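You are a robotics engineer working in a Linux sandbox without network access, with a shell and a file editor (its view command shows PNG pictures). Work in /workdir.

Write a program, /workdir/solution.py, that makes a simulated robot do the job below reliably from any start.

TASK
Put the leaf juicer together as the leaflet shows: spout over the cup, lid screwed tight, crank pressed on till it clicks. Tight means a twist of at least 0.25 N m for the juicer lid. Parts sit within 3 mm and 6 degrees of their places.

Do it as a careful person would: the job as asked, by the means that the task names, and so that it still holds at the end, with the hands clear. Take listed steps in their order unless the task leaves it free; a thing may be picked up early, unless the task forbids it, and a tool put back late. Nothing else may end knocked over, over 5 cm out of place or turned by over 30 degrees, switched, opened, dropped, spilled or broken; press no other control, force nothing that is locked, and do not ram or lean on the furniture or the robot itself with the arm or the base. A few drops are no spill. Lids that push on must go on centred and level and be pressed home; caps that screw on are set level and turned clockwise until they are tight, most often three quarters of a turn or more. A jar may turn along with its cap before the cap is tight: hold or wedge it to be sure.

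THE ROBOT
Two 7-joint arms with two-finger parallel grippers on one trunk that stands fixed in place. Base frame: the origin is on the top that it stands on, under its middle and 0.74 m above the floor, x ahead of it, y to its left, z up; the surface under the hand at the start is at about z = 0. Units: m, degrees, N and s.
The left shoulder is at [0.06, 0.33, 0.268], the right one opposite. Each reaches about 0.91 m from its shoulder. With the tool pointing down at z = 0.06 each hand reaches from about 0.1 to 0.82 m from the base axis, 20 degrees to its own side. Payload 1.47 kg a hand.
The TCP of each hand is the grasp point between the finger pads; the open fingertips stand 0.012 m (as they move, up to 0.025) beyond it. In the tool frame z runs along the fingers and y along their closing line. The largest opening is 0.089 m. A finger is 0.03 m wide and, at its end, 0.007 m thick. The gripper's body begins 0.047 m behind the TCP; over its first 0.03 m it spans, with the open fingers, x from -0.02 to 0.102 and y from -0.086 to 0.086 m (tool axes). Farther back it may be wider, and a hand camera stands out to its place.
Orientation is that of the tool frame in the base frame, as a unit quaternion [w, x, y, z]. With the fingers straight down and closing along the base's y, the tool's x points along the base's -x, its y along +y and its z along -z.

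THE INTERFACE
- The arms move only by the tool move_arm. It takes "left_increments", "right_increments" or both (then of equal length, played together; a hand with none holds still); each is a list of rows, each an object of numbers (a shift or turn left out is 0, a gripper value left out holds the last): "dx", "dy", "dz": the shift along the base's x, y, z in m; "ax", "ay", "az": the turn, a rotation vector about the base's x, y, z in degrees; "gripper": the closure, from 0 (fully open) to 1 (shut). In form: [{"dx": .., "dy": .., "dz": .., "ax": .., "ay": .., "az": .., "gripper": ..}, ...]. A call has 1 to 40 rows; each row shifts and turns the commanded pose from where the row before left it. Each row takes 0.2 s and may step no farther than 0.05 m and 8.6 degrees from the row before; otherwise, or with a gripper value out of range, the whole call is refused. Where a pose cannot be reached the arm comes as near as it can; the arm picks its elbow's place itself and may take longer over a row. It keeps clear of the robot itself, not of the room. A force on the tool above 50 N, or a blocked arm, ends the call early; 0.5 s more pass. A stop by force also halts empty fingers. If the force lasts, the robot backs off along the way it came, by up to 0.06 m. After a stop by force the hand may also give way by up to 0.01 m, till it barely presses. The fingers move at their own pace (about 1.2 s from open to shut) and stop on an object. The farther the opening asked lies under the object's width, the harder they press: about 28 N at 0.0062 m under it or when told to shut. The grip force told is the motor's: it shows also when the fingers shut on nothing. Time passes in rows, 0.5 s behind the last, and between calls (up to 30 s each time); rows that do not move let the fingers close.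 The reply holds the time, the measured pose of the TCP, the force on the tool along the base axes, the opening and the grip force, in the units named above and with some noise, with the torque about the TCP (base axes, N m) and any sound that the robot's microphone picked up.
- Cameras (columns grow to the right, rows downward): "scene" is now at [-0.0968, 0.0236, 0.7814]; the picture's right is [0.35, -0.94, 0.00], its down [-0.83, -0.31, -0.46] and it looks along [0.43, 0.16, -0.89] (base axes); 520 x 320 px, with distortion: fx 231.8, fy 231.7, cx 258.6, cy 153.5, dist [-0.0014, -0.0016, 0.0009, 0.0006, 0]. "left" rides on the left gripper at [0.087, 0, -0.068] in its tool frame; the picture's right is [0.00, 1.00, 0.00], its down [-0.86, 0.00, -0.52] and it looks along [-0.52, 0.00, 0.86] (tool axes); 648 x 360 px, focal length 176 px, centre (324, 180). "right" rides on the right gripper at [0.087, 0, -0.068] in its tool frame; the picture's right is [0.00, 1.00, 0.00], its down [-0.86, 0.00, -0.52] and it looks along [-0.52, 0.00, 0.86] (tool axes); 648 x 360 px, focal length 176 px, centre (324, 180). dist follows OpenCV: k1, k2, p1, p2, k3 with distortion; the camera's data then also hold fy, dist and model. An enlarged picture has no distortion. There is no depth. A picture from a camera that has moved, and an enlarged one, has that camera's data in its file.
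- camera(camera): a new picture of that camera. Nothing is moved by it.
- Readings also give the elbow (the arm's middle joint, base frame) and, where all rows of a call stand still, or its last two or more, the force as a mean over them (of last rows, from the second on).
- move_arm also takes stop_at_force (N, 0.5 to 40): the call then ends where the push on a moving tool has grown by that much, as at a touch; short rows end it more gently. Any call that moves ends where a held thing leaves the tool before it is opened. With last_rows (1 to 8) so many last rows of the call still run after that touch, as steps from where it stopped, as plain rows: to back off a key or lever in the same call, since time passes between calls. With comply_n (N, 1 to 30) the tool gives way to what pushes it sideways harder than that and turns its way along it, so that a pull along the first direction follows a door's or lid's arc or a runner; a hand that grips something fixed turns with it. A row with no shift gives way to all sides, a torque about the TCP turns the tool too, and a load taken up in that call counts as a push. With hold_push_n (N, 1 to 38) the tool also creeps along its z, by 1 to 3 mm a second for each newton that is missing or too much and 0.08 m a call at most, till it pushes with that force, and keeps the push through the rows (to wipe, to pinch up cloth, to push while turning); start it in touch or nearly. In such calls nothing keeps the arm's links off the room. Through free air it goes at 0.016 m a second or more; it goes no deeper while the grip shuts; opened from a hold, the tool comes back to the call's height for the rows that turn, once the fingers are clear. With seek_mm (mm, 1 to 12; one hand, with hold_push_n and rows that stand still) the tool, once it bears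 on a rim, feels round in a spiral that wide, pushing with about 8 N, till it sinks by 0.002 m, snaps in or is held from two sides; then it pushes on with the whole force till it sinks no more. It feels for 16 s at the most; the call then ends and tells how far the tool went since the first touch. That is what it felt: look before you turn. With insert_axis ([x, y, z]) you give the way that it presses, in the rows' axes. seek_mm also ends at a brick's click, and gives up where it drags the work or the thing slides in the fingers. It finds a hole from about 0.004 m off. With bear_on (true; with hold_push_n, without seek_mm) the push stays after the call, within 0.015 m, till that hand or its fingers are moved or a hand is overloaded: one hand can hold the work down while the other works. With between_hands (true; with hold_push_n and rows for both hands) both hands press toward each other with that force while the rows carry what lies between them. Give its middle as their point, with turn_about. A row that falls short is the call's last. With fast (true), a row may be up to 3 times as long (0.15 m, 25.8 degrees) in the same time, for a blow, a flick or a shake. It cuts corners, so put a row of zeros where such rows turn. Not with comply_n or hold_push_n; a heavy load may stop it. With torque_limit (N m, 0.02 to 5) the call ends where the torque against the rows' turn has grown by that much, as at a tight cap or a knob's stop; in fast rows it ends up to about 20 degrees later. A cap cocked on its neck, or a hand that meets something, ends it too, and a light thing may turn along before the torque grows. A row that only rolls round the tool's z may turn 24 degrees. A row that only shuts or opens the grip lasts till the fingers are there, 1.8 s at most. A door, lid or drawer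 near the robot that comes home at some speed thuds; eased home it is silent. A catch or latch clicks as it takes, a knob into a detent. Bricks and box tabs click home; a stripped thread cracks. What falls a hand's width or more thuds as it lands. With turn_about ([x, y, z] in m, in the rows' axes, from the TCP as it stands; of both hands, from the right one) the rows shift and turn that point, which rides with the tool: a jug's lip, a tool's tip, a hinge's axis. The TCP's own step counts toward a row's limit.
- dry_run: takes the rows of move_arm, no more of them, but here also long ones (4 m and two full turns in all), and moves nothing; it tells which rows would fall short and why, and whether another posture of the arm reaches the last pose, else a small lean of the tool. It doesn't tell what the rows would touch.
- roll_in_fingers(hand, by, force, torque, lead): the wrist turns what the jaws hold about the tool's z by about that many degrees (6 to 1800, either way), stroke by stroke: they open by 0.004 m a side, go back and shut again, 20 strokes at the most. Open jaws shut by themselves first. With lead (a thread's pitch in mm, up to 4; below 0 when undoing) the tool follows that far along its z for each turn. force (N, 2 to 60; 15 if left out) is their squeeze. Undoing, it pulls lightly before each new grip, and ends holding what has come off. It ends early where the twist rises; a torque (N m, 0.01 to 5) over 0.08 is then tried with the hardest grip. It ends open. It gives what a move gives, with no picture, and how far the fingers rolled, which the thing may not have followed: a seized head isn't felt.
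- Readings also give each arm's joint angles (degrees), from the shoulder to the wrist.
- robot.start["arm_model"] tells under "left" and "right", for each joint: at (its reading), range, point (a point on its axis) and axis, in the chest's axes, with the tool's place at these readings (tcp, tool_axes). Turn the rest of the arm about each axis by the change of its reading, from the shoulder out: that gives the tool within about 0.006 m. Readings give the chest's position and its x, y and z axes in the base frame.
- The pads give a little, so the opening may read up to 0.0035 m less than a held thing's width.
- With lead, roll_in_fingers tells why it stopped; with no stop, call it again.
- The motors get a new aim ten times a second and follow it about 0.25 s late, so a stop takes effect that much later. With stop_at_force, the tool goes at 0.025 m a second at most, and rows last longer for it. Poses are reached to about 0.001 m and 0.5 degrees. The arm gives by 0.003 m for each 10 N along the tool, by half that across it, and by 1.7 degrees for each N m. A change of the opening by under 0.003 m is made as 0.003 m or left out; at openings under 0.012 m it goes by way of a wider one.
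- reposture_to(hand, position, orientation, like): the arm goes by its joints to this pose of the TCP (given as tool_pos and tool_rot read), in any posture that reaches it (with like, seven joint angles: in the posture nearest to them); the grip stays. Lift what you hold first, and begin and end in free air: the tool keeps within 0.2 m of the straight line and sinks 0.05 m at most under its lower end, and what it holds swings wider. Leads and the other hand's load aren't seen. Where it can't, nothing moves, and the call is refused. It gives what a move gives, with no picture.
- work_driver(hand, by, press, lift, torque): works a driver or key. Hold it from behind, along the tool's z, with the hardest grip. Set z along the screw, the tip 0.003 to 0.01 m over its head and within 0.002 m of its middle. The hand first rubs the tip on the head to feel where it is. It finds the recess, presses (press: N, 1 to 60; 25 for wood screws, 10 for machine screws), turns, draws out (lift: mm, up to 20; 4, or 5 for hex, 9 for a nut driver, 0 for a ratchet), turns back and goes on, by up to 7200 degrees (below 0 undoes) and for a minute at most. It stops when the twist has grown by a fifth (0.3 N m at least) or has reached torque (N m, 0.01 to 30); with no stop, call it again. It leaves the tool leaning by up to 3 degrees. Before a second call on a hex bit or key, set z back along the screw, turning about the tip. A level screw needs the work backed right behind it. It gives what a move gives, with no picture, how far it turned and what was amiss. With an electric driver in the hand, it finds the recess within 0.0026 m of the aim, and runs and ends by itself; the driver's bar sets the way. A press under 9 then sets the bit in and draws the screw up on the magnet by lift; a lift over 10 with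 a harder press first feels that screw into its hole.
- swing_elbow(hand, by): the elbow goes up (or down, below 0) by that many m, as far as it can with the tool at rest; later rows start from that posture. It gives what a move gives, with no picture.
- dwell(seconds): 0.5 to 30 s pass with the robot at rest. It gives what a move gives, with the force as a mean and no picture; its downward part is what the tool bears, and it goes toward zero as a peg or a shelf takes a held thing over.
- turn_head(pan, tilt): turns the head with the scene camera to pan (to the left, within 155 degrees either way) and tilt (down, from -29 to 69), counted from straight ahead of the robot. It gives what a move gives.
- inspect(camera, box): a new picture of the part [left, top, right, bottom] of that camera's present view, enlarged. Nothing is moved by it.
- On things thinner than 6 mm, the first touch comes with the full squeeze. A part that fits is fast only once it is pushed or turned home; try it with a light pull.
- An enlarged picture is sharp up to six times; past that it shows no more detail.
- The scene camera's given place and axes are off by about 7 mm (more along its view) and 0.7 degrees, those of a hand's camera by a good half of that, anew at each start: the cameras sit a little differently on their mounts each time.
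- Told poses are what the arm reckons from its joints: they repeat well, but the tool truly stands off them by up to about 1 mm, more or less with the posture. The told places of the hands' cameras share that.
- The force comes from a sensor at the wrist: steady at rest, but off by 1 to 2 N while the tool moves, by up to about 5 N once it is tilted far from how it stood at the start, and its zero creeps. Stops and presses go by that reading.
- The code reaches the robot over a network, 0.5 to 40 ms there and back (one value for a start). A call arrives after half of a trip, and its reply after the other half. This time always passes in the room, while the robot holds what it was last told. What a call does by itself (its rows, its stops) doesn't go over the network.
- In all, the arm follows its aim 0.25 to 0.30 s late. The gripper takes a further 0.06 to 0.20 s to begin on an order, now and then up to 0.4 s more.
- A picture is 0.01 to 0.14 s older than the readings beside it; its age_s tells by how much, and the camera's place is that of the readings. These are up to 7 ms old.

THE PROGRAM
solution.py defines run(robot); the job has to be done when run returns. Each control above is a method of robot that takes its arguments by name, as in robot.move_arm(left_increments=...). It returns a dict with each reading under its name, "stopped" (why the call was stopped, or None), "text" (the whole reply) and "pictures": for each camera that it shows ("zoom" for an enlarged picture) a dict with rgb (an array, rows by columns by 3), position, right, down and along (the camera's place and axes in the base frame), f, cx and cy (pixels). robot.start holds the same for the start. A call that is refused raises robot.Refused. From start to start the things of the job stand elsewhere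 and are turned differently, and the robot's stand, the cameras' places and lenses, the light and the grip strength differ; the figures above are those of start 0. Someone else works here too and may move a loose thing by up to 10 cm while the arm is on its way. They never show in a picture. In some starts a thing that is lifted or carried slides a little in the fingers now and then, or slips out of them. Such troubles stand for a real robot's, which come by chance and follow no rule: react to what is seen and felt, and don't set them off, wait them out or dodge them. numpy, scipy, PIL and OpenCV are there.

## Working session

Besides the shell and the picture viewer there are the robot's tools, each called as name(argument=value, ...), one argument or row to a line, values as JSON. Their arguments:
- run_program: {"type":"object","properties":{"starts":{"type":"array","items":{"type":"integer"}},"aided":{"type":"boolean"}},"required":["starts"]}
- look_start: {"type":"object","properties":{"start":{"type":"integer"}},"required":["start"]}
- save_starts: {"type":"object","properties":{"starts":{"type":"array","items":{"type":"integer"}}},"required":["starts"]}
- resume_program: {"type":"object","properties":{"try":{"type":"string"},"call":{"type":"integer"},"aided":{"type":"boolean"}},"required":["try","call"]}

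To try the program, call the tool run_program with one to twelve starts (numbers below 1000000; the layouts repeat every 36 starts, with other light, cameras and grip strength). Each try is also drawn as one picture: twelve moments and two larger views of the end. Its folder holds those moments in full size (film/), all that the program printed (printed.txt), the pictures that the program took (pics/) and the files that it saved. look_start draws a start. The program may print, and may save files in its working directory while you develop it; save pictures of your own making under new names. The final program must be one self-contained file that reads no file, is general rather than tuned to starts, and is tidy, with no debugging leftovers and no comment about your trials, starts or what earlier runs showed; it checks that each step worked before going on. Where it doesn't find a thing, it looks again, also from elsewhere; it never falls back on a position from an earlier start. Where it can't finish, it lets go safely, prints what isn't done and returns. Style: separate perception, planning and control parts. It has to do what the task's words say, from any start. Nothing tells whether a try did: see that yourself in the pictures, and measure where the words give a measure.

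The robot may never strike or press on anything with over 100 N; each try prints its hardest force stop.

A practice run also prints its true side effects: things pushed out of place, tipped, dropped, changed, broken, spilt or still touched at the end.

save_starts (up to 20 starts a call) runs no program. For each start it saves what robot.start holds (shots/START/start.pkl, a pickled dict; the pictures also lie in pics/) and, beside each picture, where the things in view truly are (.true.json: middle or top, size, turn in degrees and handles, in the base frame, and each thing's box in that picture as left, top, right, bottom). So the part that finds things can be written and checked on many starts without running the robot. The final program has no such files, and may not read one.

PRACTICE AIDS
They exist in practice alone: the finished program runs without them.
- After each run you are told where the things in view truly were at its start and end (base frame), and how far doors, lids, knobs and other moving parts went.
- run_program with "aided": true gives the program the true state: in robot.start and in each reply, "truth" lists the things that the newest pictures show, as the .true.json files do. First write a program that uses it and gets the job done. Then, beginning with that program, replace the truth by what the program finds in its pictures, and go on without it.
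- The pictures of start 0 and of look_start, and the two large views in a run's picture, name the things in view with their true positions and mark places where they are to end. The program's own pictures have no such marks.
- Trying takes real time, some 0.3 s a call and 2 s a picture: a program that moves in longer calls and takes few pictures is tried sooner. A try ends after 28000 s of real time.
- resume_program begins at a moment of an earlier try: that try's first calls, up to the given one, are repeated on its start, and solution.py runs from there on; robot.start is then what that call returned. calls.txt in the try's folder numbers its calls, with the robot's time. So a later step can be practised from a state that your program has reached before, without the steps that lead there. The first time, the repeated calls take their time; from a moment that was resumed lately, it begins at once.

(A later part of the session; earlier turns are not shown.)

```bash
cd /workdir; cat src/45_eyes.py; cat dev/lib.py dev/trace.py dev/rec.py dev/t; cat tmp/plan.py tmp/d5.py tmp/prof.py; dev/build.sh
```

```text
# ======================================================================================
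# Perception: using the cameras
# ======================================================================================

LIKELY = 0.56     # the least score of a sighting that is believed
CERTAIN = 0.66    # and of one that overrules an earlier sighting elsewhere


class Eyes:
    """Takes pictures with the robot at rest, and enters what they show into the world."""

    def __init__(self, link, world, start):
        self.link, self.world = link, world
        self.lenses = {camera: Lens() for camera in ("scene", *SIDES)}
        self.whole = {camera: Picture(start["pictures"][camera], lens) for camera, lens in self.lenses.items()}
        self.head = None

    def frame(self, camera):
        if camera == "scene":
            return self.head
        return self.world.tools[camera] @ CAMERA_MOUNT @ self.lenses[camera].correction

    def view_of(self, camera, shot):
        if camera == "scene":
            axes = np.column_stack([shot["right"], shot["down"], shot["along"]])
            self.head = pose(shot["position"], Rotation.from_matrix(axes).as_matrix())
        return View(Picture(shot, self.lenses[camera]), self.frame(camera), self.world.robot_shapes())

    def look(self, camera):
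        """A camera's whole view, or None as long as it hasn't seen the table to judge colours by."""
        self.link.settle()
        view = self.view_of(camera, self.link("camera", camera=camera)["pictures"][camera])
        if self.world.table is None:
            top = grid(np.arange(0, 0.5, 0.01), np.arange(-0.3, 0.3, 0.01), [0])
        else:
            top = self.world.table_points(0.015, 0.03)
        lens = self.lenses[camera]
        if self.world.table is not None or lens.table_tint is None:
            tint = table_tint(view.behind(self.world.things()), top)
            lens.table_tint = lens.table_tint if tint is None else tint
        return None if lens.table_tint is None else view

    def look_with_all(self):
        return {camera: view for camera in self.lenses if (view := self.look(camera))}

    def close_up(self, camera, points, margin=0.0):
        """An enlarged view that holds these points and a margin round them."""
        self.link.settle()
        whole = View(self.whole[camera], self.frame(camera))
        size = whole.picture.size
        pixels = np.clip(whole.project(np.vstack([points + margin * way for way in (*np.eye(3), *-np.eye(3))])), 0, size)
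        half = np.clip((np.ptp(pixels, axis=0) / size).max(), 1 / 6, 1) * size / 2
        centre = np.clip((pixels.min(0) + pixels.max(0)) / 2, half, size - half)
        box = [int(round(edge)) for edge in (*(centre - half), *(centre + half))]
        return self.view_of(camera, self.link("inspect", camera=camera, box=box)["pictures"]["zoom"])

    def see_fingers(self, side):
        """A close view of a hand's own fingers, in the tool's frame, and their outline."""
        outline = finger_outline(self.world.openings[side])
        picture = self.close_up(side, apply(self.world.tools[side], outline.skin), 0.014).picture
        return View(picture, CAMERA_MOUNT), outline

    def calibrate(self, side, sights):
        """Works out from views of its fingers how a hand's camera sits. Tells whether that went well."""
        shifts = grid(*[np.arange(-16, 17, 2) * MM] * 3)

        def support_in(view, outline, some_shifts):
            points, tangents, _ = view.edges_of(outline, np.eye(4))
            pixels, normals = view.normals(points[::2] + some_shifts[:, None], tangents[::2])
            return (view.picture.edge_support(pixels, normals, 3) * view.picture.shows(pixels)).mean(1)

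        support = sum(in_batches(functools.partial(support_in, *sight), shifts, 1000) for sight in sights)
        slack = Slack(np.eye(4), (5, 5, 5), (0.5, 0.5, 0.5), pivot=CAMERA_MOUNT)
        fit = max((refine(sights, slack, np.r_[shifts[index] @ CAMERA_MOUNT[:3, :3], 0, 0, 0], (8, 5, 3, 2, 1.5, 1.5))
                   for index in np.argsort(-support)[:3]), key=lambda fit: fit.agreement)
        self.lenses[side].correction = inverse(CAMERA_MOUNT) @ inverse(fit.frame) @ CAMERA_MOUNT
        return fit.agreement > 0.6

    def find_leaflet(self, views):
        table = self.world.table
        spots = apply(table, grid(np.arange(-0.7, 0.7, 0.04), np.arange(0, 0.43, 0.04), [0]))
        found = search(views, leaflet, leaflet.rest_poses[0], spots, 0.04, yaw_of(table) + np.arange(-30, 31, 15))
        merits = [merit for merit, _ in found] + [0, 0]
        if merits[0] > max(0.6, 1.7 * merits[1]):
            slack = Slack(found[0][1], (12, 12, 0.1), (0.01, 0.01, 3))
            self.world.places[leaflet] = measure([(view, LEAFLET) for view in views], slack).frame

    def examine(self, camera, view):
        """Searches a camera's present view for the things whose places aren't known."""
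        world, tried = self.world, []
        for thing in (base, *world.loose_parts()):
            if thing in world.places:
                continue
            points = world.table_points(0.01, 0.02, 0.01)
            points = points[room_at(points, world.things() + world.stands()) > 0.005]
            for middle in sightings(view.behind(world.things()), thing, world.ways[thing], points)[:3]:
                if thing not in world.places and all(length(middle - other) > 0.025 for other in tried):
                    tried.append(middle)
                    self.identify(camera, middle, thing)

    def identify(self, camera, middle, sought):
        """Looks closely at where a thing seems to have its middle, and enters what truly lies there."""
        world = self.world
        rivals = [base] if sought is base else world.loose_parts()
        view = self.close_up(camera, middle[None], sought.shape.radius + 0.035)
        found = explanations(view.behind(world.things()), middle, {thing: world.ways[thing] for thing in rivals},
                             7 if camera == "scene" else 0.7)
        if found and found[0].score > (CERTAIN if found[0].thing in world.places else LIKELY):
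            world.places[found[0].thing] = found[0].frame

    def recheck(self, side, part):
        """Makes sure from above of where a part and its neighbours lie, and seeks those that have moved."""
        world, view = self.world, self.look(side)
        if view is None:
            raise Trouble(f"the {side} camera doesn't see the table")
        middle = world.middle(part)
        del world.places[part]
        for other in world.loose_parts():
            if other in world.places and length(world.middle(other) - middle) < 0.25:
                frame, rest_of_view = world.places[other], view.behind(world.things(without=[other]))
                if rest_of_view.sees(view.project(apply(frame, other.shape.skin))).mean() > 0.7:
                    fit = measure([(rest_of_view, other.shape)], Slack(frame, (6, 6, 0.5), (0.1, 0.1, 3)))
                    world.places[other] = laid_like(fit.frame, frame)
                    if overlap(rest_of_view, other.shape, fit.frame) < 0.25:
                        world.lose(other)
        self.identify(side, middle, part)
        if part not in world.places:
            world.lose(part)
        self.examine(side, view)

    def locate(self, view, thing, shifts, turns):
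        """Measures a standing thing near its known place."""
        slack = Slack(self.world.places[thing], shifts, turns)
        return measure([(view.behind(self.world.things(without=[thing])), thing.shape)], slack)

    def locate_load(self, side, view):
        """Measures how a part sits in the fingers. Tells whether it was seen there."""
        world = self.world
        part = world.loads[side][0]
        slack = Slack(world.load_pose(side), (2, 0.7, 2), (1, 3, 2), pivot=world.tools[side] @ shift(z=0.012))
        fit = measure([(view.behind(world.things(without=[part])), part.shape)], slack)
        if fit.agreement > 0.3:
            world.loads[side] = (part, inverse(world.tools[side]) @ fit.frame)
        return fit.agreement > 0.3
import os; os.environ["OPENBLAS_NUM_THREADS"]="1"
import sys,pickle,glob,json,os,time
for _f in sorted(glob.glob('/workdir/src/*.py')): exec(compile(open(_f).read(),_f,'exec'))
sys.path.insert(0,'/workdir/dev')
from mont import mont
np.set_printoptions(precision=2,suppress=True,linewidth=170)
def shot(s):
    st=pickle.load(open(f'/workdir/shots/{s}/start.pkl','rb')); tr={}
    for f in glob.glob(f'/workdir/shots/{s}/**/*.true.json',recursive=True):
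        for t in json.load(open(f))['things']: tr[t['name']]=t
    return st,tr
def rec(d):
    out=[]; f=open(glob.glob(f'/workdir/runs/{d}')[0]+'/rec.pkl','rb')
    while True:
        try: n,kw,r=pickle.load(f)
        except EOFError: return out
        if isinstance(r,dict):
            for p in r['pictures'].values(): p['rgb']=cv2.imdecode(np.frombuffer(p['rgb'],np.uint8),1)
        out.append((n,kw,r))
def toolpose(st,h): return pose(st[h+'_tool_pos'],Rotation.from_quat(st[h+'_tool_rot'],scalar_first=True).as_matrix())
def campose(p): return pose(p['position'],Rotation.from_matrix(np.column_stack([p['right'],p['down'],p['along']])).as_matrix())
def overlay(v,items,scale=2,crop=None,sp=4,hide=True):
    im=cv2.resize(v.picture.rgb.astype(np.uint8)[:,:,::-1],None,fx=scale,fy=scale,interpolation=cv2.INTER_CUBIC); al=[]
    for sh,fr in items:
        P,T=sh.visible_edges(apply(inverse(fr),v.eye),sp*v.pixel_size(fr[:3,3])); P=apply(fr,P)
        uv=(v.project(P)+0.5)*scale-0.5; al.append(uv)
        ok=v.picture.shows(uv/scale)
        if hide: ok&=range_to(v.screens,v.eye,unit(P-v.eye))>np.linalg.norm(P-v.eye,axis=1)
        for u in uv[ok]: cv2.circle(im,(int(u[0]*16),int(u[1]*16)),12,(255,255,0),-1,cv2.LINE_AA,4)
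    if crop:
        uv=np.vstack(al); lo=np.maximum(uv.min(0)-crop,0).astype(int); hi=(uv.max(0)+crop).astype(int); im=im[lo[1]:hi[1],lo[0]:hi[0]]
    return im
NAMES={'juice cup':cup,'foam sieve':sieve,'spouted bowl':bowl,'strainer basket':basket,'seal ring':ring,'juicer auger':auger,'juicer lid':lid,'juicer crank':crank,'juicer leaflet':leaflet}
CEN={cup:(0,0,26),sieve:(0,0,12),bowl:(16,0,35),basket:(0,0,30.5),ring:(0,0,5),auger:(0,0,52.5),lid:(0,0,21.5),crank:(32.5,0,21)}
def truepose(t):
    th=NAMES[t['name']]
    if th is leaflet: return flat_pose(*t['centre'][:2],0,t['yaw'])@shift(0,-0.09,0)@turn(X_AXIS,-27.8)
    return flat_pose(*t['centre'],t['yaw'])@turn(X_AXIS,t['tilt'])@pose(-np.array(CEN[th])*MM)
cv2.setNumThreads(1)

THINGS={t.name:t for t in (leaflet,base,*PARTS)}
class Fake:
    class Refused(Exception): pass
    def __init__(s,R,n=1): s.R=R; s.n=n; s.start=R[0][2]; s.stop=None
    def __getattr__(s,name):
        def call(**kw):
            if s.stop is not None and s.n>=s.stop: raise StopIteration
            if name=='dwell' and s.R[s.n][0]!='dwell': return s.last
            c,k,r=s.R[s.n]; assert c==name,(s.n,c,name); s.n+=1
            if isinstance(r,str): raise s.Refused(r)
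            return r
        return call
def job_at(R,n):
    """The job as it stood when call n was made; its next call gives that call's reply."""
    f=Fake(R,n); j=Job(f); w=j.world; st=R[n][2]['state']
    f.last=next(R[i][2] for i in range(n-1,-1,-1) if isinstance(R[i][2],dict) and 'left_tool_pos' in R[i][2]); w.read(f.last)
    w.table=st['table']; w.places.update({THINGS[k]:F for k,F in st['places'].items()}); w.fitted+=[THINGS[k] for k in st['fitted']]
    w.loads.update({h:(THINGS[k],F) for h,(k,F) in st['loads'].items()}); j.eyes.head=st['head']
    w.ways.update({THINGS[k]:v for k,v in st.get('ways',{}).items()})
    for c,d in st['lenses'].items(): vars(j.eyes.lenses[c]).update(d)
    return j
def view_at(R,n):
    j=job_at(R,n); c=R[n][1]['camera']; return j,j.eyes.view_of(c,list(R[n][2]['pictures'].values())[0])
def replay(R,stop):
    f=Fake(R); f.stop=stop; j=Job(f)
    try:
        j.calibrate(); j.find_furniture(); j.find_juicer()
        for p in PARTS: j.add(p)
    except StopIteration: pass
    except RuntimeError: pass
    f.stop=None
    return j


# ---- development tracing ----
import time as _t
np.set_printoptions(precision=1, suppress=True, linewidth=200)
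_J = {}
def _n(): return _J.get('n', 0)
import builtins as _b
def _p(*a):
    with open('trace.txt', 'a') as f: _b.print(f'[{_n()}]', *a, file=f)
def print(*a): _p('!!', *a); _b.print(f'[{_n()}]', *a)
def _wrap(cls, name, show):
    f = getattr(cls, name)
    def g(self, *a, **k):
        t = _t.process_time(); r = f(self, *a, **k); show(self, a, k, r, _t.process_time() - t); return r
    setattr(cls, name, g)
def _fr(F): return f'{F[:3,3]*1000} yaw {yaw_of(F):.0f} tilt {tilt_of(F):.1f}'
def _count(self, a, k, r, t):
    _J['n'] = _n() + 1
    if (a[0] in ('roll_in_fingers',) and 'stopped' in r['text']) or 'hold_push_n' in k or (r.get('stopped') and 'as was asked' not in r['stopped']) or 'heard' in r['text']:
        _p('   reply', a[0], {x: y for x, y in k.items() if 'incr' not in x and x not in ('like', 'orientation', 'position')}, [l[:330] for l in r['text'].split('\n') if not l.startswith(('left_', 'right_', 'chest', 'head', 'clock', 'stops so far'))])
_wrap(Link, '__call__', _count)
_wrap(Eyes, 'calibrate', lambda s, a, k, r, t: _p('calib', a[0], r, twist_of(s.lenses[a[0]].correction) * 1000))
_wrap(Eyes, 'find_leaflet', lambda s, a, k, r, t: _p('leaflet', _fr(s.world.places[leaflet]) if leaflet in s.world.places else None, 'table', _fr(s.world.table)))
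_m0 = measure; _last = []
def measure(sights, slack, tries=3):
    f = _m0(sights, slack, tries); _last.append((f, slack, sights)); del _last[:-1]; return f
_e0 = explanations; _ex = []
def explanations(*a):
    r = _e0(*a); _ex[:] = r; return r
def _conf(s, a, k, r, t):
    _p('identify', a[0], a[2].name, a[1][:2] * 1000, '->', (_ex[0].thing.name, _fr(_ex[0].frame)) if _ex else None, ' '.join(f'({e.thing.name[:3]} {tilt_of(e.frame):.0f} {e.score:.2f})' for e in _ex[:4]), '' if a[2] in s.world.places else 'NO')
_wrap(Eyes, 'identify', _conf)
def _dev():
    f, sl, _ = _last[-1]; d = twist_of(inverse(sl.pivot) @ f.frame @ inverse(sl.expected) @ sl.pivot)
    return f'agr {f.agreement:.2f} v{f.in_view:.1f} d {d[:3]*1000} {np.degrees(d[3:])}'
_wrap(Eyes, 'locate', lambda s, a, k, r, t: _p('  locate', a[1].name, _dev(), _fr(r.frame)))
_wrap(Eyes, 'locate_load', lambda s, a, k, r, t: _p('  load', s.world.loads[a[0]][0].name, _dev(), _fr(s.world.load_pose(a[0]))))
_wrap(Planner, 'next_move', lambda s, a, k, r, t: _p('plan', a[0].name, r.side, 'pitch', r.grip.pitch, r.grip.roll, *(('from giver', r.giver.grip.pitch, _fr(r.pick.tool)) if r.giver else ()), 'seat' if r.seats else 'stage ' + _fr(r.target), f'cost {r.cost:.1f} ({r.pick.cost:.1f} {r.drop.cost:.1f}) {t:.1f}s'))
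def _fol(s, a, k, r, t):
    if not a[1]: return
    e = np.degrees(s.world.postures[a[0]] - a[1][-1]); _p('  go', a[0], len(a[1]), np.degrees(a[1][-1]).round(), 'off %.0f' % abs(e).max())
_wrap(Motion, 'follow', _fol)
def _low(s, a, k, r, t):
    if r: _p('  touched', '%.1f above target' % (1000 * (s.world.tools[a[0]][2, 3] - a[1][2, 3])), _fr(s.world.load_pose(a[0])) if a[0] in s.world.loads else '')
_wrap(Motion, 'lower', _low)
_wrap(Planner, 'free_roll', lambda s, a, k, r, t: _p('free_roll', r))
_wrap(Job, 'turns_out_upended', lambda s, a, k, r, t: _p('probe', r, [round(tilt_of(w)) for w in s.world.ways[cup]]))


# ---- development recorder ----
import pickle as _pickle, time as _time
_job_run = run
class _Rec:
    def __init__(s, robot):
        s._r = robot; s.start = robot.start; s.Refused = robot.Refused
        s._f = open('rec.pkl', 'wb'); s._put('start', {}, robot.start)
    def _put(s, name, kw, r):
        if isinstance(r, dict):
            r = dict(r)
            j = _J.get('job')
            if j is not None and name in ('camera', 'inspect', 'reposture_to', 'move_arm'):
                w = j.world
                r['state'] = dict(table=w.table, places={t.name: F.copy() for t, F in w.places.items()}, fitted=[t.name for t in w.fitted], ways={t.name: list(v) for t, v in w.ways.items()},
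                                  loads={h: (t.name, F) for h, (t, F) in w.loads.items()}, head=j.eyes.head,
                                  lenses={c: dict(vars(l)) for c, l in j.eyes.lenses.items()})
            r['pictures'] = {c: {**p, 'rgb': cv2.imencode('.png', np.asarray(p['rgb']))[1].tobytes()} for c, p in (r.get('pictures') or {}).items()}
        _pickle.dump((name, kw, r), s._f); s._f.flush()
    def __getattr__(s, name):
        def call(**kw):
            try: r = getattr(s._r, name)(**kw)
            except s.Refused as e:
                s._put(name, kw, str(e)); _J['n'] = _n() + 1; print('   [refused]', name, str(e)[:300]); raise
            s._put(name, kw, r); return r
        return call
def run(robot):
    t0 = _time.process_time()
    _job_run(_Rec(robot))
    print('cpu', round(_time.process_time() - t0, 1))
_wrap(Job, '__init__', lambda s, a, k, r, t: _J.update(job=s))
#!/bin/sh
awk -v a=$2 -v b=$3 '{n=substr($1,2)+0} n>=a&&n<=b' /workdir/runs/$1/trace.txt | cut -c1-${4:-200}
exec(open('/workdir/dev/lib.py').read())
rooms=pickle.load(open('tmp/rooms.pkl','rb'))
def world_for(s):
    st,tr=shot(s); w=World(st); F,LF,B=rooms.get(s+36,rooms[s])
    if s==0: LF=None; B=rooms[0][2]
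    if s in (18,30,34): return None
    if s==5: B=rooms[5][2]; LF=rooms[5][1]
    w.table=F; w.places[leaflet]=truepose(tr['juicer leaflet']) if 'juicer leaflet' in tr else LF; w.places[base]=B
    for n,t in tr.items():
        if 'leaflet' not in n: w.places[NAMES[n]]=truepose(t)
    return w
def simulate(s,verbose=False):
    w=world_for(s)
    if w is None: return
    A=Airspace(w); P=Planner(w,A); log=[]; t0=time.time()
    class L:
        def __call__(self,c,hand=None,like=None,**k):
            w.postures[hand]=np.radians(like); w.tools[hand]=w.arms[hand].tools(w.postures[hand][None])[0]; legs.append(hand[0]); return {'stopped':None}
    M=Motion(L(),w,A); M.check_loads=lambda:None
    for part in PARTS:
        if part not in w.places: log.append(part.name+'?'); w.places[part]=w.places[base]@part.seat_pose; w.fitted.append(part); continue
        for k in range(8):
            legs=[]
            try:
                m=P.next_move(part); w.openings[m.side]=WIDEST
                try: M.travel(m.side,m.pick.postures,m.drop.postures)
                except NoWay: P.spoilt.append((m.side,m.pick.tool)); log.append('noway'); continue
                w.loads[m.side]=(part,inverse(m.hold)); del w.places[part]; w.openings[m.side]=m.grip.width*MM
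                M.travel(m.side,m.drop.postures); del w.loads[m.side]; w.places[part]=m.target
                log.append(f"{part.name[:3]}{'' if m.seats else '*%d'%m.grip.pitch}:{''.join(legs)} {m.pick.cost:.1f}/{m.drop.cost:.1f}")
                if m.seats: break
            except Trouble as e:
                log.append(f'{part.name} FAIL {e}'); w.loads.clear(); w.places[part]=w.places[base]@part.seat_pose; break
        w.fitted.append(part)
    print(s,f'{time.time()-t0:.0f}s',' | '.join(log),flush=True)
if __name__=='__main__':
    for s in eval(sys.argv[1]): simulate(s)
exec(open('/workdir/dev/lib.py').read())
R=rec('019_start1'); j=job_at(R,45); w=j.world; j.eyes.confirm('right',cup,np.array([.167,-.451,.026]))
print(np.degrees(w.arms['right'].limits))
for g in cup.grips+cup.other_grips[:2]:
    p=j.planner.picks(cup,w.places[cup],(g,)); print(g.pitch,[(m.side,round(m.cost,1)) for m in p])
g=cup.grips[0]
for tag,place in (('pick',w.places[cup]),('seat',w.places[base]@cup.seat_pose)):
  tools=np.array([place@g.hold(b) for b in range(0,360,30)])
  solids=w.things(without=[cup])+[(WALLS,w.table)]
  print(tag,'hand',j.planner.hand_room(68,tools,solids)*1000)
  for side in SIDES:
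    arm=w.arms[side]
    for sw in (0,35,-35,70,-70):
        ps,st=j.planner.descents(side,0.068,tools,0.15,sw,solids)
        c,r,l=j.airspace.balls(side,ps.reshape(-1,7),0.068); b=l<8
        large=[(s,f) for s,f in solids if s.radius>0.1]
        ro=j.airspace.rooms(c[:,b],r[b],l[b],large).reshape(3,len(tools),-1).min(0)
        k=np.argmax(ro.min(1))
        print(side,sw,'strain',st.min().round(1),'rooms',ro[k]*1000,'top',j.airspace.rooms(c[:12],r,l,large).min(1).max()*1000//1,'beside',j.airspace.room_beside(side,c,r).reshape(3,-1).min(0).max()*1000//1,np.degrees(ps[2,k]).round(), distance(arm.tools(ps[2,k][None])[0],tools[k]).round(4))
exec(open('/workdir/dev/lib.py').read())
import resource,cProfile,pstats,tracemalloc
def rss(): return resource.getrusage(resource.RUSAGE_SELF).ru_maxrss//1024
class Lazy:
    class Refused(Exception): pass
    def __init__(s,d): s.f=open(f'/workdir/runs/{d}/rec.pkl','rb'); s.n=0; s.peak=0; s.start=s.next('start')
    def next(s,name):
        n,kw,r=pickle.load(s.f); assert n==name,(s.n,n,name); s.n+=1
        if rss()>s.peak+10:
            s.peak=rss(); print(s.n,name,'rss',s.peak)
        if isinstance(r,str): raise s.Refused(r)
        for p in r['pictures'].values(): p['rgb']=cv2.imdecode(np.frombuffer(p['rgb'],np.uint8),1)
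        return r
    def __getattr__(s,name): return lambda **k: s.next(name)
print('imports',rss())
pr=cProfile.Profile(); pr.enable()
try: run(Lazy(sys.argv[1]))
except AssertionError as e: print('diverged',e)
pr.disable(); print('cpu',time.process_time(),rss())
pstats.Stats(pr).sort_stats('cumtime').print_stats(38)
2432 solution.py
```

run_program(
  starts=[21,23,24,25,26,28,29,30],
)

```text
start 21: the program ran to its end; ended at 616 s after 431 calls; force stops 0; side effects: none; picture: runs/023_start21/film.png
truly, at the start (base frame, m): juice cup middle [0.26, 0.268, 0.026], turned -76.0 degrees; foam sieve middle [0.215, -0.254, 0.012], turned -61.0 degrees; spouted bowl middle [0.403, 0.13, 0.035], turned -80.0 degrees; strainer basket middle [0.325, 0.554, 0.031], turned -37.0 degrees; seal ring middle [0.248, 0.481, 0.005], turned -74.0 degrees; juicer auger middle [0.171, 0.325, 0.053], turned 60.0 degrees; juicer lid middle [0.133, -0.017, 0.022], turned -95.0 degrees; juicer crank middle [0.322, -0.191, 0.011], turned -158.0 degrees; juicer leaflet middle [0.618, 0.073, 0.133], turned -80.0 degrees
truly, at the end (base frame, m): juice cup middle [0.238, 0.058, 0.038], turned -167.0 degrees; foam sieve middle [0.238, 0.058, 0.062], turned 28.0 degrees; spouted bowl middle [0.239, 0.109, 0.113], turned -90.0 degrees; juicer auger middle [0.239, 0.125, 0.152], turned 125.0 degrees; juicer lid middle [0.239, 0.125, 0.157], turned -72.0 degrees; juicer crank middle [0.238, 0.09, 0.211], turned -91.0 degrees
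[259] Trouble: the auger slipped out of the fingers.
[430] The juicer is put together.
[431] cpu 43.0

start 23: the program ran to its end; ended at 655 s after 453 calls; force stops 0; side effects: none; picture: runs/023_start23/film.png
truly, at the start (base frame, m): juice cup middle [0.084, 0.089, 0.026], turned 50.0 degrees; foam sieve middle [0.163, 0.006, 0.012], turned -34.0 degrees; spouted bowl middle [0.424, 0.367, 0.035], turned 98.0 degrees; strainer basket middle [0.269, 0.542, 0.031], turned 136.0 degrees; seal ring middle [0.216, 0.333, 0.005], turned 119.0 degrees; juicer auger middle [0.271, 0.056, 0.053], turned -57.0 degrees; juicer lid middle [0.189, -0.147, 0.022], turned 46.0 degrees; juicer crank middle [-0.076, -0.106, 0.011], turned -130.0 degrees; juicer leaflet middle [0.576, 0.018, 0.133], turned -129.0 degrees
truly, at the end (base frame, m): juice cup middle [0.211, 0.157, 0.038], turned -115.0 degrees; foam sieve middle [0.211, 0.157, 0.062], turned -34.0 degrees; spouted bowl middle [0.246, 0.192, 0.113], turned -135.0 degrees; juicer auger middle [0.258, 0.202, 0.152], turned -56.0 degrees; juicer lid middle [0.257, 0.203, 0.157], turned 80.0 degrees; juicer crank middle [0.235, 0.179, 0.211], turned -134.0 degrees
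[268] Trouble: the lid slipped out of the fingers.
[389]    [refused] reposture_to it found no way there; nothing moved
[390] Trouble: the crank slipped out of the fingers.
[412] Trouble: the crank slipped out of the fingers.
[452] The juicer is put together.
[453] cpu 50.8

start 24: the program ran to its end; ended at 570 s after 403 calls; force stops 0; side effects: none; picture: runs/023_start24/film.png
truly, at the start (base frame, m): juice cup middle [0.28, -0.521, 0.026], turned -137.0 degrees; foam sieve middle [0.48, -0.487, 0.012], turned -48.0 degrees; spouted bowl middle [0.46, -0.319, 0.035], turned -146.0 degrees; strainer basket middle [0.164, -0.239, 0.031], turned -152.0 degrees; seal ring middle [0.408, -0.194, 0.005], turned 24.0 degrees; juicer auger middle [0.081, -0.053, 0.053], turned -14.0 degrees; juicer lid middle [0.377, -0.58, 0.022], turned 82.0 degrees; juicer crank middle [0.611, -0.4, 0.011], turned 142.0 degrees; juicer leaflet middle [0.595, -0.052, 0.133], turned -38.0 degrees
truly, at the end (base frame, m): juice cup middle [0.34, -0.355, 0.038], turned -2.0 degrees; foam sieve middle [0.34, -0.356, 0.062], turned -33.0 degrees; spouted bowl middle [0.304, -0.32, 0.113], turned -44.0 degrees; strainer basket middle [0.292, -0.309, 0.127], turned -104.0 degrees; seal ring middle [0.292, -0.308, 0.153], turned -67.0 degrees; juicer auger middle [0.293, -0.309, 0.152], turned -87.0 degrees; juicer lid middle [0.292, -0.309, 0.157], turned 113.0 degrees; juicer crank middle [0.316, -0.332, 0.211], turned -46.0 degrees
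[402] The juicer is put together.
[403] cpu 36.9

start 25: the program ran to its end; ended at 589 s after 398 calls; force stops 0; side effects: none; picture: runs/023_start25/film.png
truly, at the start (base frame, m): juice cup middle [0.086, -0.077, 0.026], turned -17.0 degrees; foam sieve middle [0.287, 0.001, 0.012], turned -146.0 degrees; spouted bowl middle [0.369, 0.077, 0.035], turned 11.0 degrees; strainer basket middle [0.208, 0.365, 0.031], turned 0.0 degrees; seal ring middle [0.25, 0.437, 0.005], turned 118.0 degrees; juicer auger middle [0.596, 0.417, 0.053], turned 76.0 degrees; juicer lid middle [0.129, 0.124, 0.022], turned -12.0 degrees; juicer crank middle [0.45, 0.207, 0.011], turned -36.0 degrees; juicer leaflet middle [0.628, 0.057, 0.133], turned -127.0 degrees
truly, at the end (base frame, m): juice cup middle [0.281, 0.226, 0.038], turned -151.0 degrees; foam sieve middle [0.281, 0.227, 0.062], turned -116.0 degrees; spouted bowl middle [0.317, 0.262, 0.113], turned -135.0 degrees; juicer auger middle [0.329, 0.273, 0.152], turned 61.0 degrees; juicer lid middle [0.328, 0.274, 0.157], turned -41.0 degrees; juicer crank middle [0.305, 0.25, 0.211], turned -136.0 degrees
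[397] The juicer is put together.
[398] cpu 38.1

start 26: the program ran to its end; ended at 628 s after 425 calls; force stops 0; side effects: none; picture: runs/023_start26/film.png
truly, at the start (base frame, m): juice cup middle [0.449, 0.346, 0.026], turned -7.0 degrees; foam sieve middle [0.059, 0.137, 0.012], turned 107.0 degrees; spouted bowl middle [0.458, 0.633, 0.035], turned 68.0 degrees; strainer basket middle [0.54, 0.574, 0.031], turned -174.0 degrees; seal ring middle [0.428, 0.455, 0.005], turned 113.0 degrees; juicer auger middle [0.51, 0.175, 0.053], turned 68.0 degrees; juicer lid middle [0.194, 0.301, 0.022], turned -120.0 degrees; juicer crank middle [0.206, 0.097, 0.011], turned -6.0 degrees; juicer leaflet middle [0.599, 0.009, 0.133], turned -136.0 degrees
truly, at the end (base frame, m): juice cup middle [0.28, 0.227, 0.038], turned -97.0 degrees; foam sieve middle [0.28, 0.228, 0.062], turned -42.0 degrees; spouted bowl middle [0.316, 0.263, 0.113], turned -135.0 degrees; strainer basket middle [0.328, 0.274, 0.127], turned 143.0 degrees; seal ring middle [0.328, 0.274, 0.153], turned 54.0 degrees; juicer auger middle [0.327, 0.274, 0.152], turned 68.0 degrees; juicer lid middle [0.328, 0.274, 0.157], turned -147.0 degrees; juicer crank middle [0.303, 0.249, 0.211], turned -135.0 degrees; juicer leaflet middle [0.599, 0.009, 0.133], turned -136.0 degrees
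[356] Trouble: the crank slipped out of the fingers.
[424] The juicer is put together.
[425] cpu 38.3

start 28: the program ran to its end; ended at 625 s after 444 calls; force stops 0; side effects: none; picture: runs/023_start28/film.png
truly, at the start (base frame, m): juice cup middle [0.272, 0.07, 0.026], turned -31.0 degrees; foam sieve middle [0.252, -0.19, 0.012], turned 63.0 degrees; spouted bowl middle [0.196, 0.274, 0.035], turned 58.0 degrees; strainer basket middle [0.288, 0.429, 0.031], turned -42.0 degrees; seal ring middle [0.146, 0.135, 0.005], turned -177.0 degrees; juicer auger middle [0.091, -0.08, 0.053], turned -73.0 degrees; juicer lid middle [0.227, -0.432, 0.022], turned 90.0 degrees; juicer crank middle [0.213, -0.342, 0.011], turned 35.0 degrees; juicer leaflet middle [0.512, -0.157, 0.133], turned -104.0 degrees
truly, at the end (base frame, m): juice cup middle [0.188, -0.091, 0.038], turned -1.0 degrees; foam sieve middle [0.188, -0.091, 0.062], turned 63.0 degrees; spouted bowl middle [0.189, -0.041, 0.113], turned -89.0 degrees; juicer auger middle [0.189, -0.025, 0.152], turned -87.0 degrees; juicer lid middle [0.188, -0.025, 0.157], turned 19.0 degrees; juicer crank middle [0.189, -0.058, 0.211], turned -91.0 degrees; juicer leaflet middle [0.512, -0.157, 0.133], turned -104.0 degrees
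[182] Trouble: the basket slipped out of the fingers.
[443] The juicer is put together.
[444] cpu 44.0

start 29: the program ran to its end; ended at 546 s after 390 calls; force stops 0; side effects: none; picture: runs/023_start29/film.png
truly, at the start (base frame, m): juice cup middle [0.137, 0.033, 0.026], turned -6.0 degrees; foam sieve middle [0.202, 0.317, 0.012], turned -76.0 degrees; spouted bowl middle [0.455, 0.463, 0.035], turned -38.0 degrees; strainer basket middle [0.538, 0.415, 0.031], turned -61.0 degrees; seal ring middle [0.523, 0.252, 0.005], turned 143.0 degrees; juicer auger middle [0.708, 0.591, 0.053], turned -126.0 degrees; juicer lid middle [0.345, 0.107, 0.022], turned -65.0 degrees; juicer crank middle [0.446, 0.201, 0.011], turned 110.0 degrees; juicer leaflet middle [0.592, 0.081, 0.133], turned -127.0 degrees
truly, at the end (base frame, m): juice cup middle [0.281, 0.227, 0.038], turned 54.0 degrees; foam sieve middle [0.282, 0.226, 0.062], turned -166.0 degrees; spouted bowl middle [0.317, 0.262, 0.113], turned -135.0 degrees; juicer auger middle [0.329, 0.273, 0.152], turned 69.0 degrees; juicer lid middle [0.328, 0.273, 0.157], turned -55.0 degrees; juicer crank middle [0.305, 0.249, 0.211], turned -135.0 degrees; juicer leaflet middle [0.592, 0.081, 0.133], turned -127.0 degrees
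[389] The juicer is put together.
[390] cpu 34.9

start 30: the program ran to its end; ended at 661 s after 513 calls; force stops 0; side effects: juicer lid is still touched; picture: runs/023_start30/film.png
truly, at the start (base frame, m): juice cup middle [0.297, 0.12, 0.026], turned -16.0 degrees; foam sieve middle [0.087, 0.134, 0.012], turned -136.0 degrees; strainer basket middle [0.36, 0.609, 0.031], turned -109.0 degrees; seal ring middle [0.095, 0.708, 0.005], turned 110.0 degrees; juicer auger middle [0.378, 0.507, 0.053], turned -18.0 degrees; juicer lid middle [0.093, -0.066, 0.022], turned -91.0 degrees; juicer crank middle [0.385, 0.401, 0.011], turned 36.0 degrees; juicer leaflet middle [0.59, 0.269, 0.133], turned -86.0 degrees
truly, at the end (base frame, m): juice cup middle [0.238, 0.258, 0.038], turned -120.0 degrees; foam sieve middle [0.239, 0.258, 0.062], turned -152.0 degrees; spouted bowl middle [0.293, 0.066, 0.035], turned -131.0 degrees; juicer auger middle [0.304, 0.079, 0.074], turned -89.0 degrees; juicer lid middle [0.304, 0.079, 0.088], turned -58.0 degrees; juicer crank middle [0.385, 0.401, 0.011], turned 36.0 degrees; juicer leaflet middle [0.59, 0.269, 0.133], turned -86.0 degrees
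[290] Trouble: the hand has no room to turn the lid.
[336] Trouble: the hand has no room to turn the lid.
[388] Trouble: the hand has no room to turn the lid.
[439] Trouble: the hand has no room to turn the lid.
[507] Trouble: the lid doesn't go onto the seal ring.
[513] Giving up: something is in the way of the lid. Not fitted: lid, crank.
[513] cpu 50.8
```

View /workdir/runs/023_start30/film.png

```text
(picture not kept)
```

```bash
cd /workdir; dev/t 023_start30 0 300 190; python3 tmp/prof.py 023_start24 | head -30
```

```text
[6] calib left True [-1.4  0.3 -5.5 -0.3  4.5  1.2]
[13] calib right True [ 0.5  2.1  1.6 -1.5 -0.1  1.1]
[28] leaflet [493.6 260.2   2.2] yaw -86 tilt 27.8 table [358.8 303.9   0. ] yaw -90 tilt 0.0
[32] identify scene lid [ 98.9 -69.9] -> ('lid', '[ 99.  -70.1   0. ] yaw -90 tilt 0.0') (lid 0 0.87) (lid 0 0.77) (lid 0 0.76) (lid 0 0.75) 
[33] identify scene sieve [ 91.7 130.3] -> ('sieve', '[ 91.4 130.3   0. ] yaw -0 tilt 0.0') (sie 0 0.81) 
[34] identify scene bowl [-80.6 965.5] -> ('bowl', '[-87.  953.8   0. ] yaw 82 tilt 0.0') (bow 0 0.39) (bow 0 0.29) (bow 0 0.27) (bow 0 0.26) NO
[35] identify scene bowl [-20.3 981.2] -> ('bowl', '[-10.7 995.6   0. ] yaw 75 tilt 0.0') (bow 0 0.33) (bow 0 0.24) (bow 0 0.23) (bow 0 0.18) NO
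[36] identify scene cup [299.5 116.6] -> ('cup', '[301.7 117.1   0. ] yaw -0 tilt 0.0') (cup 0 0.76) 
[37] identify left base [233.4 295.9] -> ('base', '[234.5 324.6   0. ] yaw -90 tilt 0.0') (bas 0 0.81) (bas 0 0.64) 
[38] identify left seal ring [ 94.1 709.6] -> None  NO
[39] identify left bowl [172.7 989.7] -> ('bowl', '[ 197.9 1008.1    0. ] yaw 144 tilt 0.0') (bow 0 0.35) (bow 0 0.32) (bow 0 0.31) (bow 0 0.30) NO
[40] identify left basket [355.8 610.2] -> ('basket', '[356.5 609.1   0. ] yaw 0 tilt 0.0') (bas 0 0.78) 
[41] identify left crank [382.7 399.6] -> ('crank', '[342.9 399.   11. ] yaw 36 tilt 90.0') (cra 90 0.63) 
[42] identify right auger [377.1 507.5] -> None  NO
[44]   go left 1 [-70. -52.   0. 135.  -0.  97. 135.] off 1
[47] identify left seal ring [ 92.7 706.5] -> ('seal ring', '[ 91.9 706.9   0. ] yaw 0 tilt 0.0') (sea 0 0.83) 
[48] identify left auger [374.6 505.3] -> ('auger', '[375.3 505.7   0. ] yaw -0 tilt 0.0') (aug 0 0.74) 
[49] identify left bowl [ 34.5 541.6] -> ('bowl', '[ 44.4 526.4   0. ] yaw 126 tilt 0.0') (bow 0 0.81) (bow 0 0.59) (bow 0 0.59) (bow 0 0.54) 
[49] plan cup right pitch 0 0 seat cost 0.6 (0.0 0.0) 0.8s
[51]   go right 1 [  62.    9.    0.  111.   -0.   61. -133.] off 3
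[54] identify right cup [301.7 117.1] -> ('cup', '[296.5 119.4   0. ] yaw 0 tilt 0.0') (cup 0 0.74) 
[54] probe False [0]
[60]   locate cup agr 0.60 v1.0 d [0.  0.3 0.3] [-0.2  0.1  0. ] [296.5 119.7   0.3] yaw 0 tilt 0.2
[66]   load cup agr 0.56 v1.0 d [-0.1  0.  -0.6] [ 0.2 -0.2 -0. ] [296.9 119.2 152.8] yaw 0 tilt 0.4
[68]   go left 2 [ 30.  -7.   0. 103.   0.  84.  65.] off 2
[69]   go right 1 [ 73.  29.   0.  81.  -0.  70. -17.] off 2
[71]   locate base agr 0.75 v1.0 d [ 4.1  1.3 -0.1] [ 0.  -0.1 -0.2] [238.6 325.9  -0.1] yaw -90 tilt 0.1
[72]   load cup agr 0.52 v1.0 d [-0.4 -0.1  0.3] [-0.1 -0.3  0. ] [234.3 256.9 152.9] yaw -105 tilt 0.6
[76]   load cup agr 0.72 v0.5 d [ 0.8  0.1 -0.5] [-0.   0.5 -0. ] [238.9 259.9  21.2] yaw -105 tilt 0.7
[76]   locate base agr 0.79 v0.4 d [-0.2 -0.3  0.4] [-0.  -0.  -0.1] [238.4 325.6   0.4] yaw -90 tilt 0.0
[78]   touched 4.7 above target [238.3 259.   12.7] yaw -105 tilt 0.1
[83]   locate cup agr 0.65 v0.9 d [-0.1  0.4  0.5] [0.3 0.1 0. ] [238.  259.3  12.5] yaw -105 tilt 0.3
[83]   locate cup agr 0.67 v0.9 d [-0.3  1.4  1. ] [1.2 0.3 0. ] [237.9 260.2  13. ] yaw -105 tilt 1.2
[83] plan sieve right pitch 0 0 seat cost 1.0 (0.3 0.0) 0.6s
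[84] plan sieve left pitch -25 0 seat cost 1.9 (0.5 0.5) 0.7s
[86]   go left 1 [ 10.  -7.   0. 103.   0.  84.  65.] off 1
[87]   go right 1 [ 30.  -7.   0. 103.   0.  84.   0.] off 6
[88]   go left 1 [ 74. -29.   0. 148.   6.  85.  12.] off 3
[91] identify left sieve [ 91.4 130.3] -> ('sieve', '[ 88.1 132.3   0. ] yaw -0 tilt 0.0') (sie 0 0.74) 
[97]   locate sieve agr 0.78 v1.0 d [-1.2  1.3 -0.8] [-0.4 -0.2  0. ] [ 87.  133.6  -0.8] yaw -0 tilt 0.4
[103]   load sieve agr 0.84 v1.0 d [-0.1 -0.1  0.4] [ 0.   0.5 -0. ] [ 87.7 134.2 157.7] yaw -0 tilt 0.5
[104]   go left 1 [ 41. -37.   0. 155. -14.  84. -30.] off 0
[106]   locate base agr 0.75 v0.8 d [-0.  -1.6 -0.8] [0.  0.1 0.3] [238.4 323.9  -0.8] yaw -90 tilt 0.1
[107]   load sieve agr 0.81 v1.0 d [-0.1 -0.   0.2] [ 0.  -0.1 -0. ] [238.6 258.6 157.5] yaw -15 tilt 0.7
[111]   load sieve agr 0.80 v1.0 d [-0.  -0.1  0. ] [0. 0. 0.] [238.2 257.7  69.5] yaw -15 tilt 0.4
[111]   locate base agr 0.66 v0.4 d [ 0.3  0.1 -0.3] [-0.  -0.  -0.1] [238.7 324.1  -0.3] yaw -90 tilt 0.0
[113]   touched 6.1 above target [238.7 257.3  52.1] yaw -15 tilt 0.2
[118]   locate sieve agr 0.83 v0.9 d [ 0.4 -1.2 -0.7] [-0.5 -0.1  0. ] [239.1 256.1  49.3] yaw -15 tilt 0.5
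[118]   locate sieve agr 0.75 v0.9 d [ 0.3 -0.7 -1.4] [-0.3 -0.   0. ] [238.9 256.7  48.6] yaw -15 tilt 0.3
[118] plan bowl left pitch -25 0 seat cost 3.1 (0.4 0.6) 0.2s
[120]   go left 1 [-111.  -36.    0.  148.   12.   90.   28.] off 2
[123] identify left bowl [ 34.8 539.4] -> ('bowl', '[ 45.1 529.4   0. ] yaw 126 tilt 0.0') (bow 0 0.83) (bow 0 0.76) (bow 0 0.69) (bow 0 0.62) 
[129]   locate bowl agr 0.73 v1.0 d [ 0.5 -0.3 -0.2] [0.2 0.4 0.2] [ 45.6 529.1  -0.2] yaw 126 tilt 0.5
[135]   load bowl agr 0.74 v1.0 d [-0.9  0.1  0.9] [ 0.5 -0.1  0.1] [ 45.5 529.2 160.4] yaw 126 tilt 0.4
[137]   go left 2 [ 29. -48.   0. 156. -18.  91. -43.] off 1
[139]   load bowl agr 0.77 v1.0 d [-0.7 -0.2  0.3] [-0.4  0.6 -0.1] [238.6 325.3 160.3] yaw -90 tilt 0.5
[143]   load bowl agr 0.79 v1.0 d [ 0.3 -0.  -0.1] [0.2 0.2 0.1] [238.8 323.1  94.5] yaw -90 tilt 0.2
[143]   locate base agr 0.73 v0.2 d [ 0.1 -0.6 -0.2] [-0.  -0.1 -0.3] [238.8 323.4  -0.2] yaw -90 tilt 0.1
[145]   touched 3.8 above target [238.8 323.4  77.8] yaw -90 tilt 0.2
[150]   locate bowl agr 0.86 v0.9 d [ 0.3 -1.2 -0.6] [-0.9 -0.3  0. ] [239.1 322.3  77.4] yaw -90 tilt 0.9
[150]   locate bowl agr 0.87 v0.9 d [ 0.3 -1.3 -0.9] [-1.3 -0.4  0.1] [239.1 322.1  77.1] yaw -90 tilt 1.3
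[150] plan basket left pitch 0 0 seat cost 1.7 (0.0 0.6) 0.3s
[152]   go left 1 [-43. -11.   0. 130.   0.  61. -43.] off 2
[155] identify left basket [356.5 609.1] -> ('basket', '[361.9 609.8   0. ] yaw -0 tilt 0.0') (bas 0 0.73) 
[161]   locate basket agr 0.72 v1.0 d [-1.8 -0.3 -0.9] [-0.2 -0.3  0. ] [360.1 609.5  -0.9] yaw -0 tilt 0.3
[167]   load basket agr 0.84 v1.0 d [-0.3 -0.2  0.2] [-0.   0.9  0. ] [360.9 609.1 147.2] yaw 0 tilt 0.9
[168]   go left 1 [  2. -65.   0. 156.   0.  88. -43.] off 1
[170]   load basket agr 0.77 v1.0 d [ 0.2 -0.1 -0.3] [-0.2  0.3  0. ] [239.4 322.7 185.9] yaw -45 tilt 0.9
[174]   load basket agr 0.72 v1.0 d [ 0.1  0.1 -0. ] [ 0.2  0.  -0. ] [239.5 323.  152.6] yaw -45 tilt 0.4
[174]   locate bowl agr 0.58 v0.6 d [0.  1.2 0.1] [-0.1 -0.1  0.8] [239.2 323.5  78.1] yaw -89 tilt 0.1
[176]   touched 4.0 above target [239.2 323.5  97. ] yaw -45 tilt 0.3
[181]   locate basket agr 0.60 v0.8 d [ 0.2 -0.3 -0.1] [ 0.1 -0.1  0. ] [239.4 323.2  96.9] yaw -45 tilt 0.1
[181]   locate basket agr 0.61 v0.8 d [ 1.3 -0.4  0.7] [ 0.4 -1.   0. ] [240.5 323.1  97.7] yaw -45 tilt 1.1
[181] plan seal ring left pitch 0 0 seat cost 1.7 (0.0 0.3) 0.2s
[183]   go left 1 [-83. -18.   0. 141.   0.  57. -38.] off 1
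[186] identify left seal ring [ 91.9 706.9] -> ('seal ring', '[ 95.7 709.4   0. ] yaw -0 tilt 0.0') (sea 0 0.90) 
[192]   locate seal ring agr 0.70 v0.9 d [-0.9 -0.8 -0.3] [ 0.1 -0.2 -0. ] [ 94.8 708.6  -0.3] yaw -0 tilt 0.3
[198]   load seal ring agr 0.62 v0.8 d [ 0.4  0.  -0.2] [ 1.1 -1.4  0.2] [ 95.  708.9 162.7] yaw -0 tilt 1.7
[199]   go left 1 [  2. -60.   0. 158.  -0.  81.  92.] off 2
[201]   load seal ring agr 0.65 v0.8 d [-0.1  0.1  0.5] [ 0.5  0.2 -0. ] [238.1 324.3 210.1] yaw 44 tilt 1.5
[205]   load seal ring agr 0.65 v0.8 d [-0.5 -0.1  0.1] [-0.8  2.  -0.1] [239.5 323.4 163.1] yaw 45 tilt 2.2
[205]   locate basket agr 0.74 v0.3 d [-1.2  2.2 -0.2] [-0.1 -0.  -0. ] [238.2 325.4  96.8] yaw -45 tilt 0.1
[208]   load seal ring agr 0.70 v0.8 d [-0.  -0.1 -0.1] [-0.3 -0.1  0. ] [238.2 325.1 162.7] yaw 44 tilt 0.5
[208]   locate basket agr 0.73 v0.2 d [ 0.1  0.5 -0.2] [-0. -0. -0.] [238.3 325.9  96.8] yaw -45 tilt 0.0
[210]   touched 8.2 above target [239.  325.8 152.1] yaw 45 tilt 0.4
[215]   locate seal ring agr 0.74 v0.8 d [ 0.2 -0.3 -0.8] [ 0.3 -0.2 -0. ] [238.4 325.5 147.2] yaw 45 tilt 0.4
[215]   locate seal ring agr 0.76 v0.8 d [ 0.2 -0.4 -0.8] [ 1.4  0.5 -0. ] [238.4 325.5 147.2] yaw 45 tilt 1.5
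[215] plan auger left pitch 0 0 seat cost 1.0 (0.0 0.2) 0.3s
[217]   go left 1 [-29. -21.   0. 135.  -0.  66.  91.] off 0
[220] identify left auger [379.8 507. ] -> ('auger', '[377.1 509.3   0. ] yaw -0 tilt 0.0') (aug 0 0.79) 
[226]   locate auger agr 0.69 v1.0 d [ 0.3 -0.5  0.4] [0.2 0.  0. ] [377.4 508.7   0.4] yaw -0 tilt 0.2
[232]   load auger agr 0.74 v0.8 d [-0.7 -0.1 -0.3] [-0.1  0.2  0. ] [377.5 508.4 144.9] yaw -0 tilt 0.2
[233]   go left 1 [  2. -63.   0. 151.  -0.  92.  92.] off 1
[235]   load auger agr 0.74 v0.8 d [-0.3 -0.   0.2] [-0.   0.4  0. ] [238.7 324.3 191.9] yaw -30 tilt 0.8
[239]   load auger agr 0.70 v0.8 d [ 0.1 -0.  -0. ] [ 0.2 -0.  -0. ] [238.5 325.6 162.5] yaw -30 tilt 0.3
[239]   locate basket agr 0.66 v0.4 d [-0.5  0.6 -0.1] [-0. -0.  0.] [237.8 326.4  96.9] yaw -45 tilt 0.0
[241]   touched 4.0 above target [237.7 326.2  99.5] yaw -30 tilt 0.3
[246]   locate auger agr 0.80 v0.7 d [0.3 0.6 0.1] [ 0.3 -0.1  0. ] [238.  327.   99.6] yaw -30 tilt 0.3
[246]   locate auger agr 0.83 v0.7 d [0.3 1.  1. ] [ 0.3 -0.1  0. ] [238.1 327.4 100.5] yaw -30 tilt 0.3
[246] plan lid left pitch 0 0 seat cost 3.3 (1.6 0.5) 0.2s
[248]   go left 1 [ 48. -12.  35. 135.   8.  56. -12.] off 1
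[251] identify left lid [ 99.  -70.1] -> ('lid', '[ 93.  -67.6   0. ] yaw -92 tilt 0.0') (lid 0 0.76) (lid 0 0.71) (lid 0 0.71) (lid 0 0.70) 
[257]   locate lid agr 0.65 v1.0 d [0.1 0.7 0.1] [-0.1  0.   0.9] [ 93.1 -66.9   0.1] yaw -91 tilt 0.1
[263]   load lid agr 0.74 v1.0 d [-0.5  0.1 -0.3] [0.1 0.1 0.1] [ 92.4 -66.5 156. ] yaw -91 tilt 0.2
[264]   go left 1 [  2. -63.   0. 153.   0.  91. -13.] off 0
[266]   load lid agr 0.73 v1.0 d [-0.9 -0.1 -2.6] [-0.1  2.5  0. ] [238.2 323.8 253. ] yaw -15 tilt 2.8
[270]   load lid agr 0.69 v1.0 d [-0.2 -0.   0.2] [ 0.2 -0.2  0.1] [237.5 327.3 209.6] yaw -15 tilt 0.4
[270]   locate auger agr 0.70 v0.3 d [ 1.3 -2.5 -0.2] [0.1 0.  0. ] [239.3 324.5  99.3] yaw -30 tilt 0.1
[273]   load lid agr 0.69 v1.0 d [-0.2  0.   0.1] [-0.  -0.2  0.2] [238.9 324.2 210.2] yaw -16 tilt 0.1
[273]   locate auger agr 0.81 v0.3 d [ 0.2 -0.3  0. ] [ 0.  0. -0.] [239.5 324.2  99.5] yaw -30 tilt 0.0
[278]   load lid agr 0.65 v0.9 d [ 0.9  0.1 -0.5] [0.  0.8 0.4] [239.  324.9 163.7] yaw -16 tilt 0.4
[278]   locate seal ring agr 1.00 v0.0 d [-0.2 -0.3  0. ] [ 0.  0. -0.] [238.2 325.2 148. ] yaw 45 tilt 0.0
[283]   load lid agr 0.77 v0.8 d [-0.3 -0.   0.1] [-0.1 -0.3 -0.2] [238.4 323.1 153.1] yaw -16 tilt 0.6
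[283]   locate bowl agr 0.85 v0.4 d [0.5 0.6 0.1] [-0.  0. -1.] [239.7 324.1  78.1] yaw -90 tilt 0.0
[286]   load lid agr 0.77 v0.8 d [-0.1 -0.1  0.1] [-0.1  0.  -0.2] [240.1 324.5 152.4] yaw -16 tilt 0.2
[286]   locate bowl agr 0.89 v0.4 d [0.2 0.4 0.1] [ 0.  -0.  -0.1] [239.8 324.5  78.1] yaw -90 tilt 0.0
[288]   touched 4.5 above target [239.8 324.7 144.5] yaw -16 tilt 0.1
[289]    reply move_arm {'hold_push_n': 5} ["left joints allow a turn about the tool's z of: [150.0, -170.0]"]
[290] free_roll (np.float64(0.0), np.float64(0.0))
[290] !! Trouble: the hand has no room to turn the lid.
[292] plan lid left pitch 0 0 seat cost 1.1 (0.5 0.5) 0.2s
[294]   go left 1 [  2. -63.   0. 153.   0.  90. -14.] off 1
[300]   locate lid agr 0.78 v0.8 d [-1.4  0.1 -0.9] [-0.1 -0.1  0.5] [238.6 324.6 143.4] yaw -15 tilt 0.3
imports 86
1 start rss 87
8 move_arm rss 122
25 turn_head rss 138
29 camera rss 152
30 camera rss 228
The juicer is put together.
cpu 35.061663876 228
         12741097 function calls (12702001 primitive calls) in 34.733 seconds

   Ordered by: cumulative time
   List reduced from 600 to 38 due to restriction <38>

   ncalls  tottime  percall  cumtime  percall filename:lineno(function)
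        1    0.002    0.002   34.722   34.722 /workdir/src/70_job.py:441(run)
        8    0.000    0.000   25.103    3.138 /workdir/src/70_job.py:380(add)
      124    0.530    0.004   17.315    0.140 /workdir/src/35_fit.py:55(measure)
        9    0.000    0.000   13.885    1.543 /workdir/src/70_job.py:408(carry_out)
      476    0.431    0.001   13.605    0.029 /workdir/src/35_fit.py:32(refine)
52067/14508    0.014    0.000   13.568    0.001 {built-in method builtins.max}
      582    0.002    0.000   13.411    0.023 /workdir/src/35_fit.py:68(<genexpr>)
        9    0.001    0.000   11.217    1.246 /workdir/src/70_job.py:110(approach)
    17761    0.175    0.000   10.386    0.001 /workdir/src/10_geometry.py:270(first_hit)
        8    0.000    0.000    9.963    1.245 /workdir/src/70_job.py:304(fit_in)
     3508    0.580    0.000    9.594    0.003 /workdir/src/30_views.py:179(range_to)
     2641    0.112    0.000    9.547    0.004 /workdir/src/30_views.py:156(edges_of)
        1    0.001    0.001    7.808    7.808 /workdir/src/70_job.py:59(find_juicer)
       20    0.001    0.000    7.729    0.386 /workdir/src/45_eyes.py:103(identify)
       20    0.008    0.000    7.642    0.382 /workdir/src/40_detect.py:128(explanations)
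  187/184    0.004    0.000    7.088    0.039 /workdir/src/10_geometry.py:116(in_batches)
```

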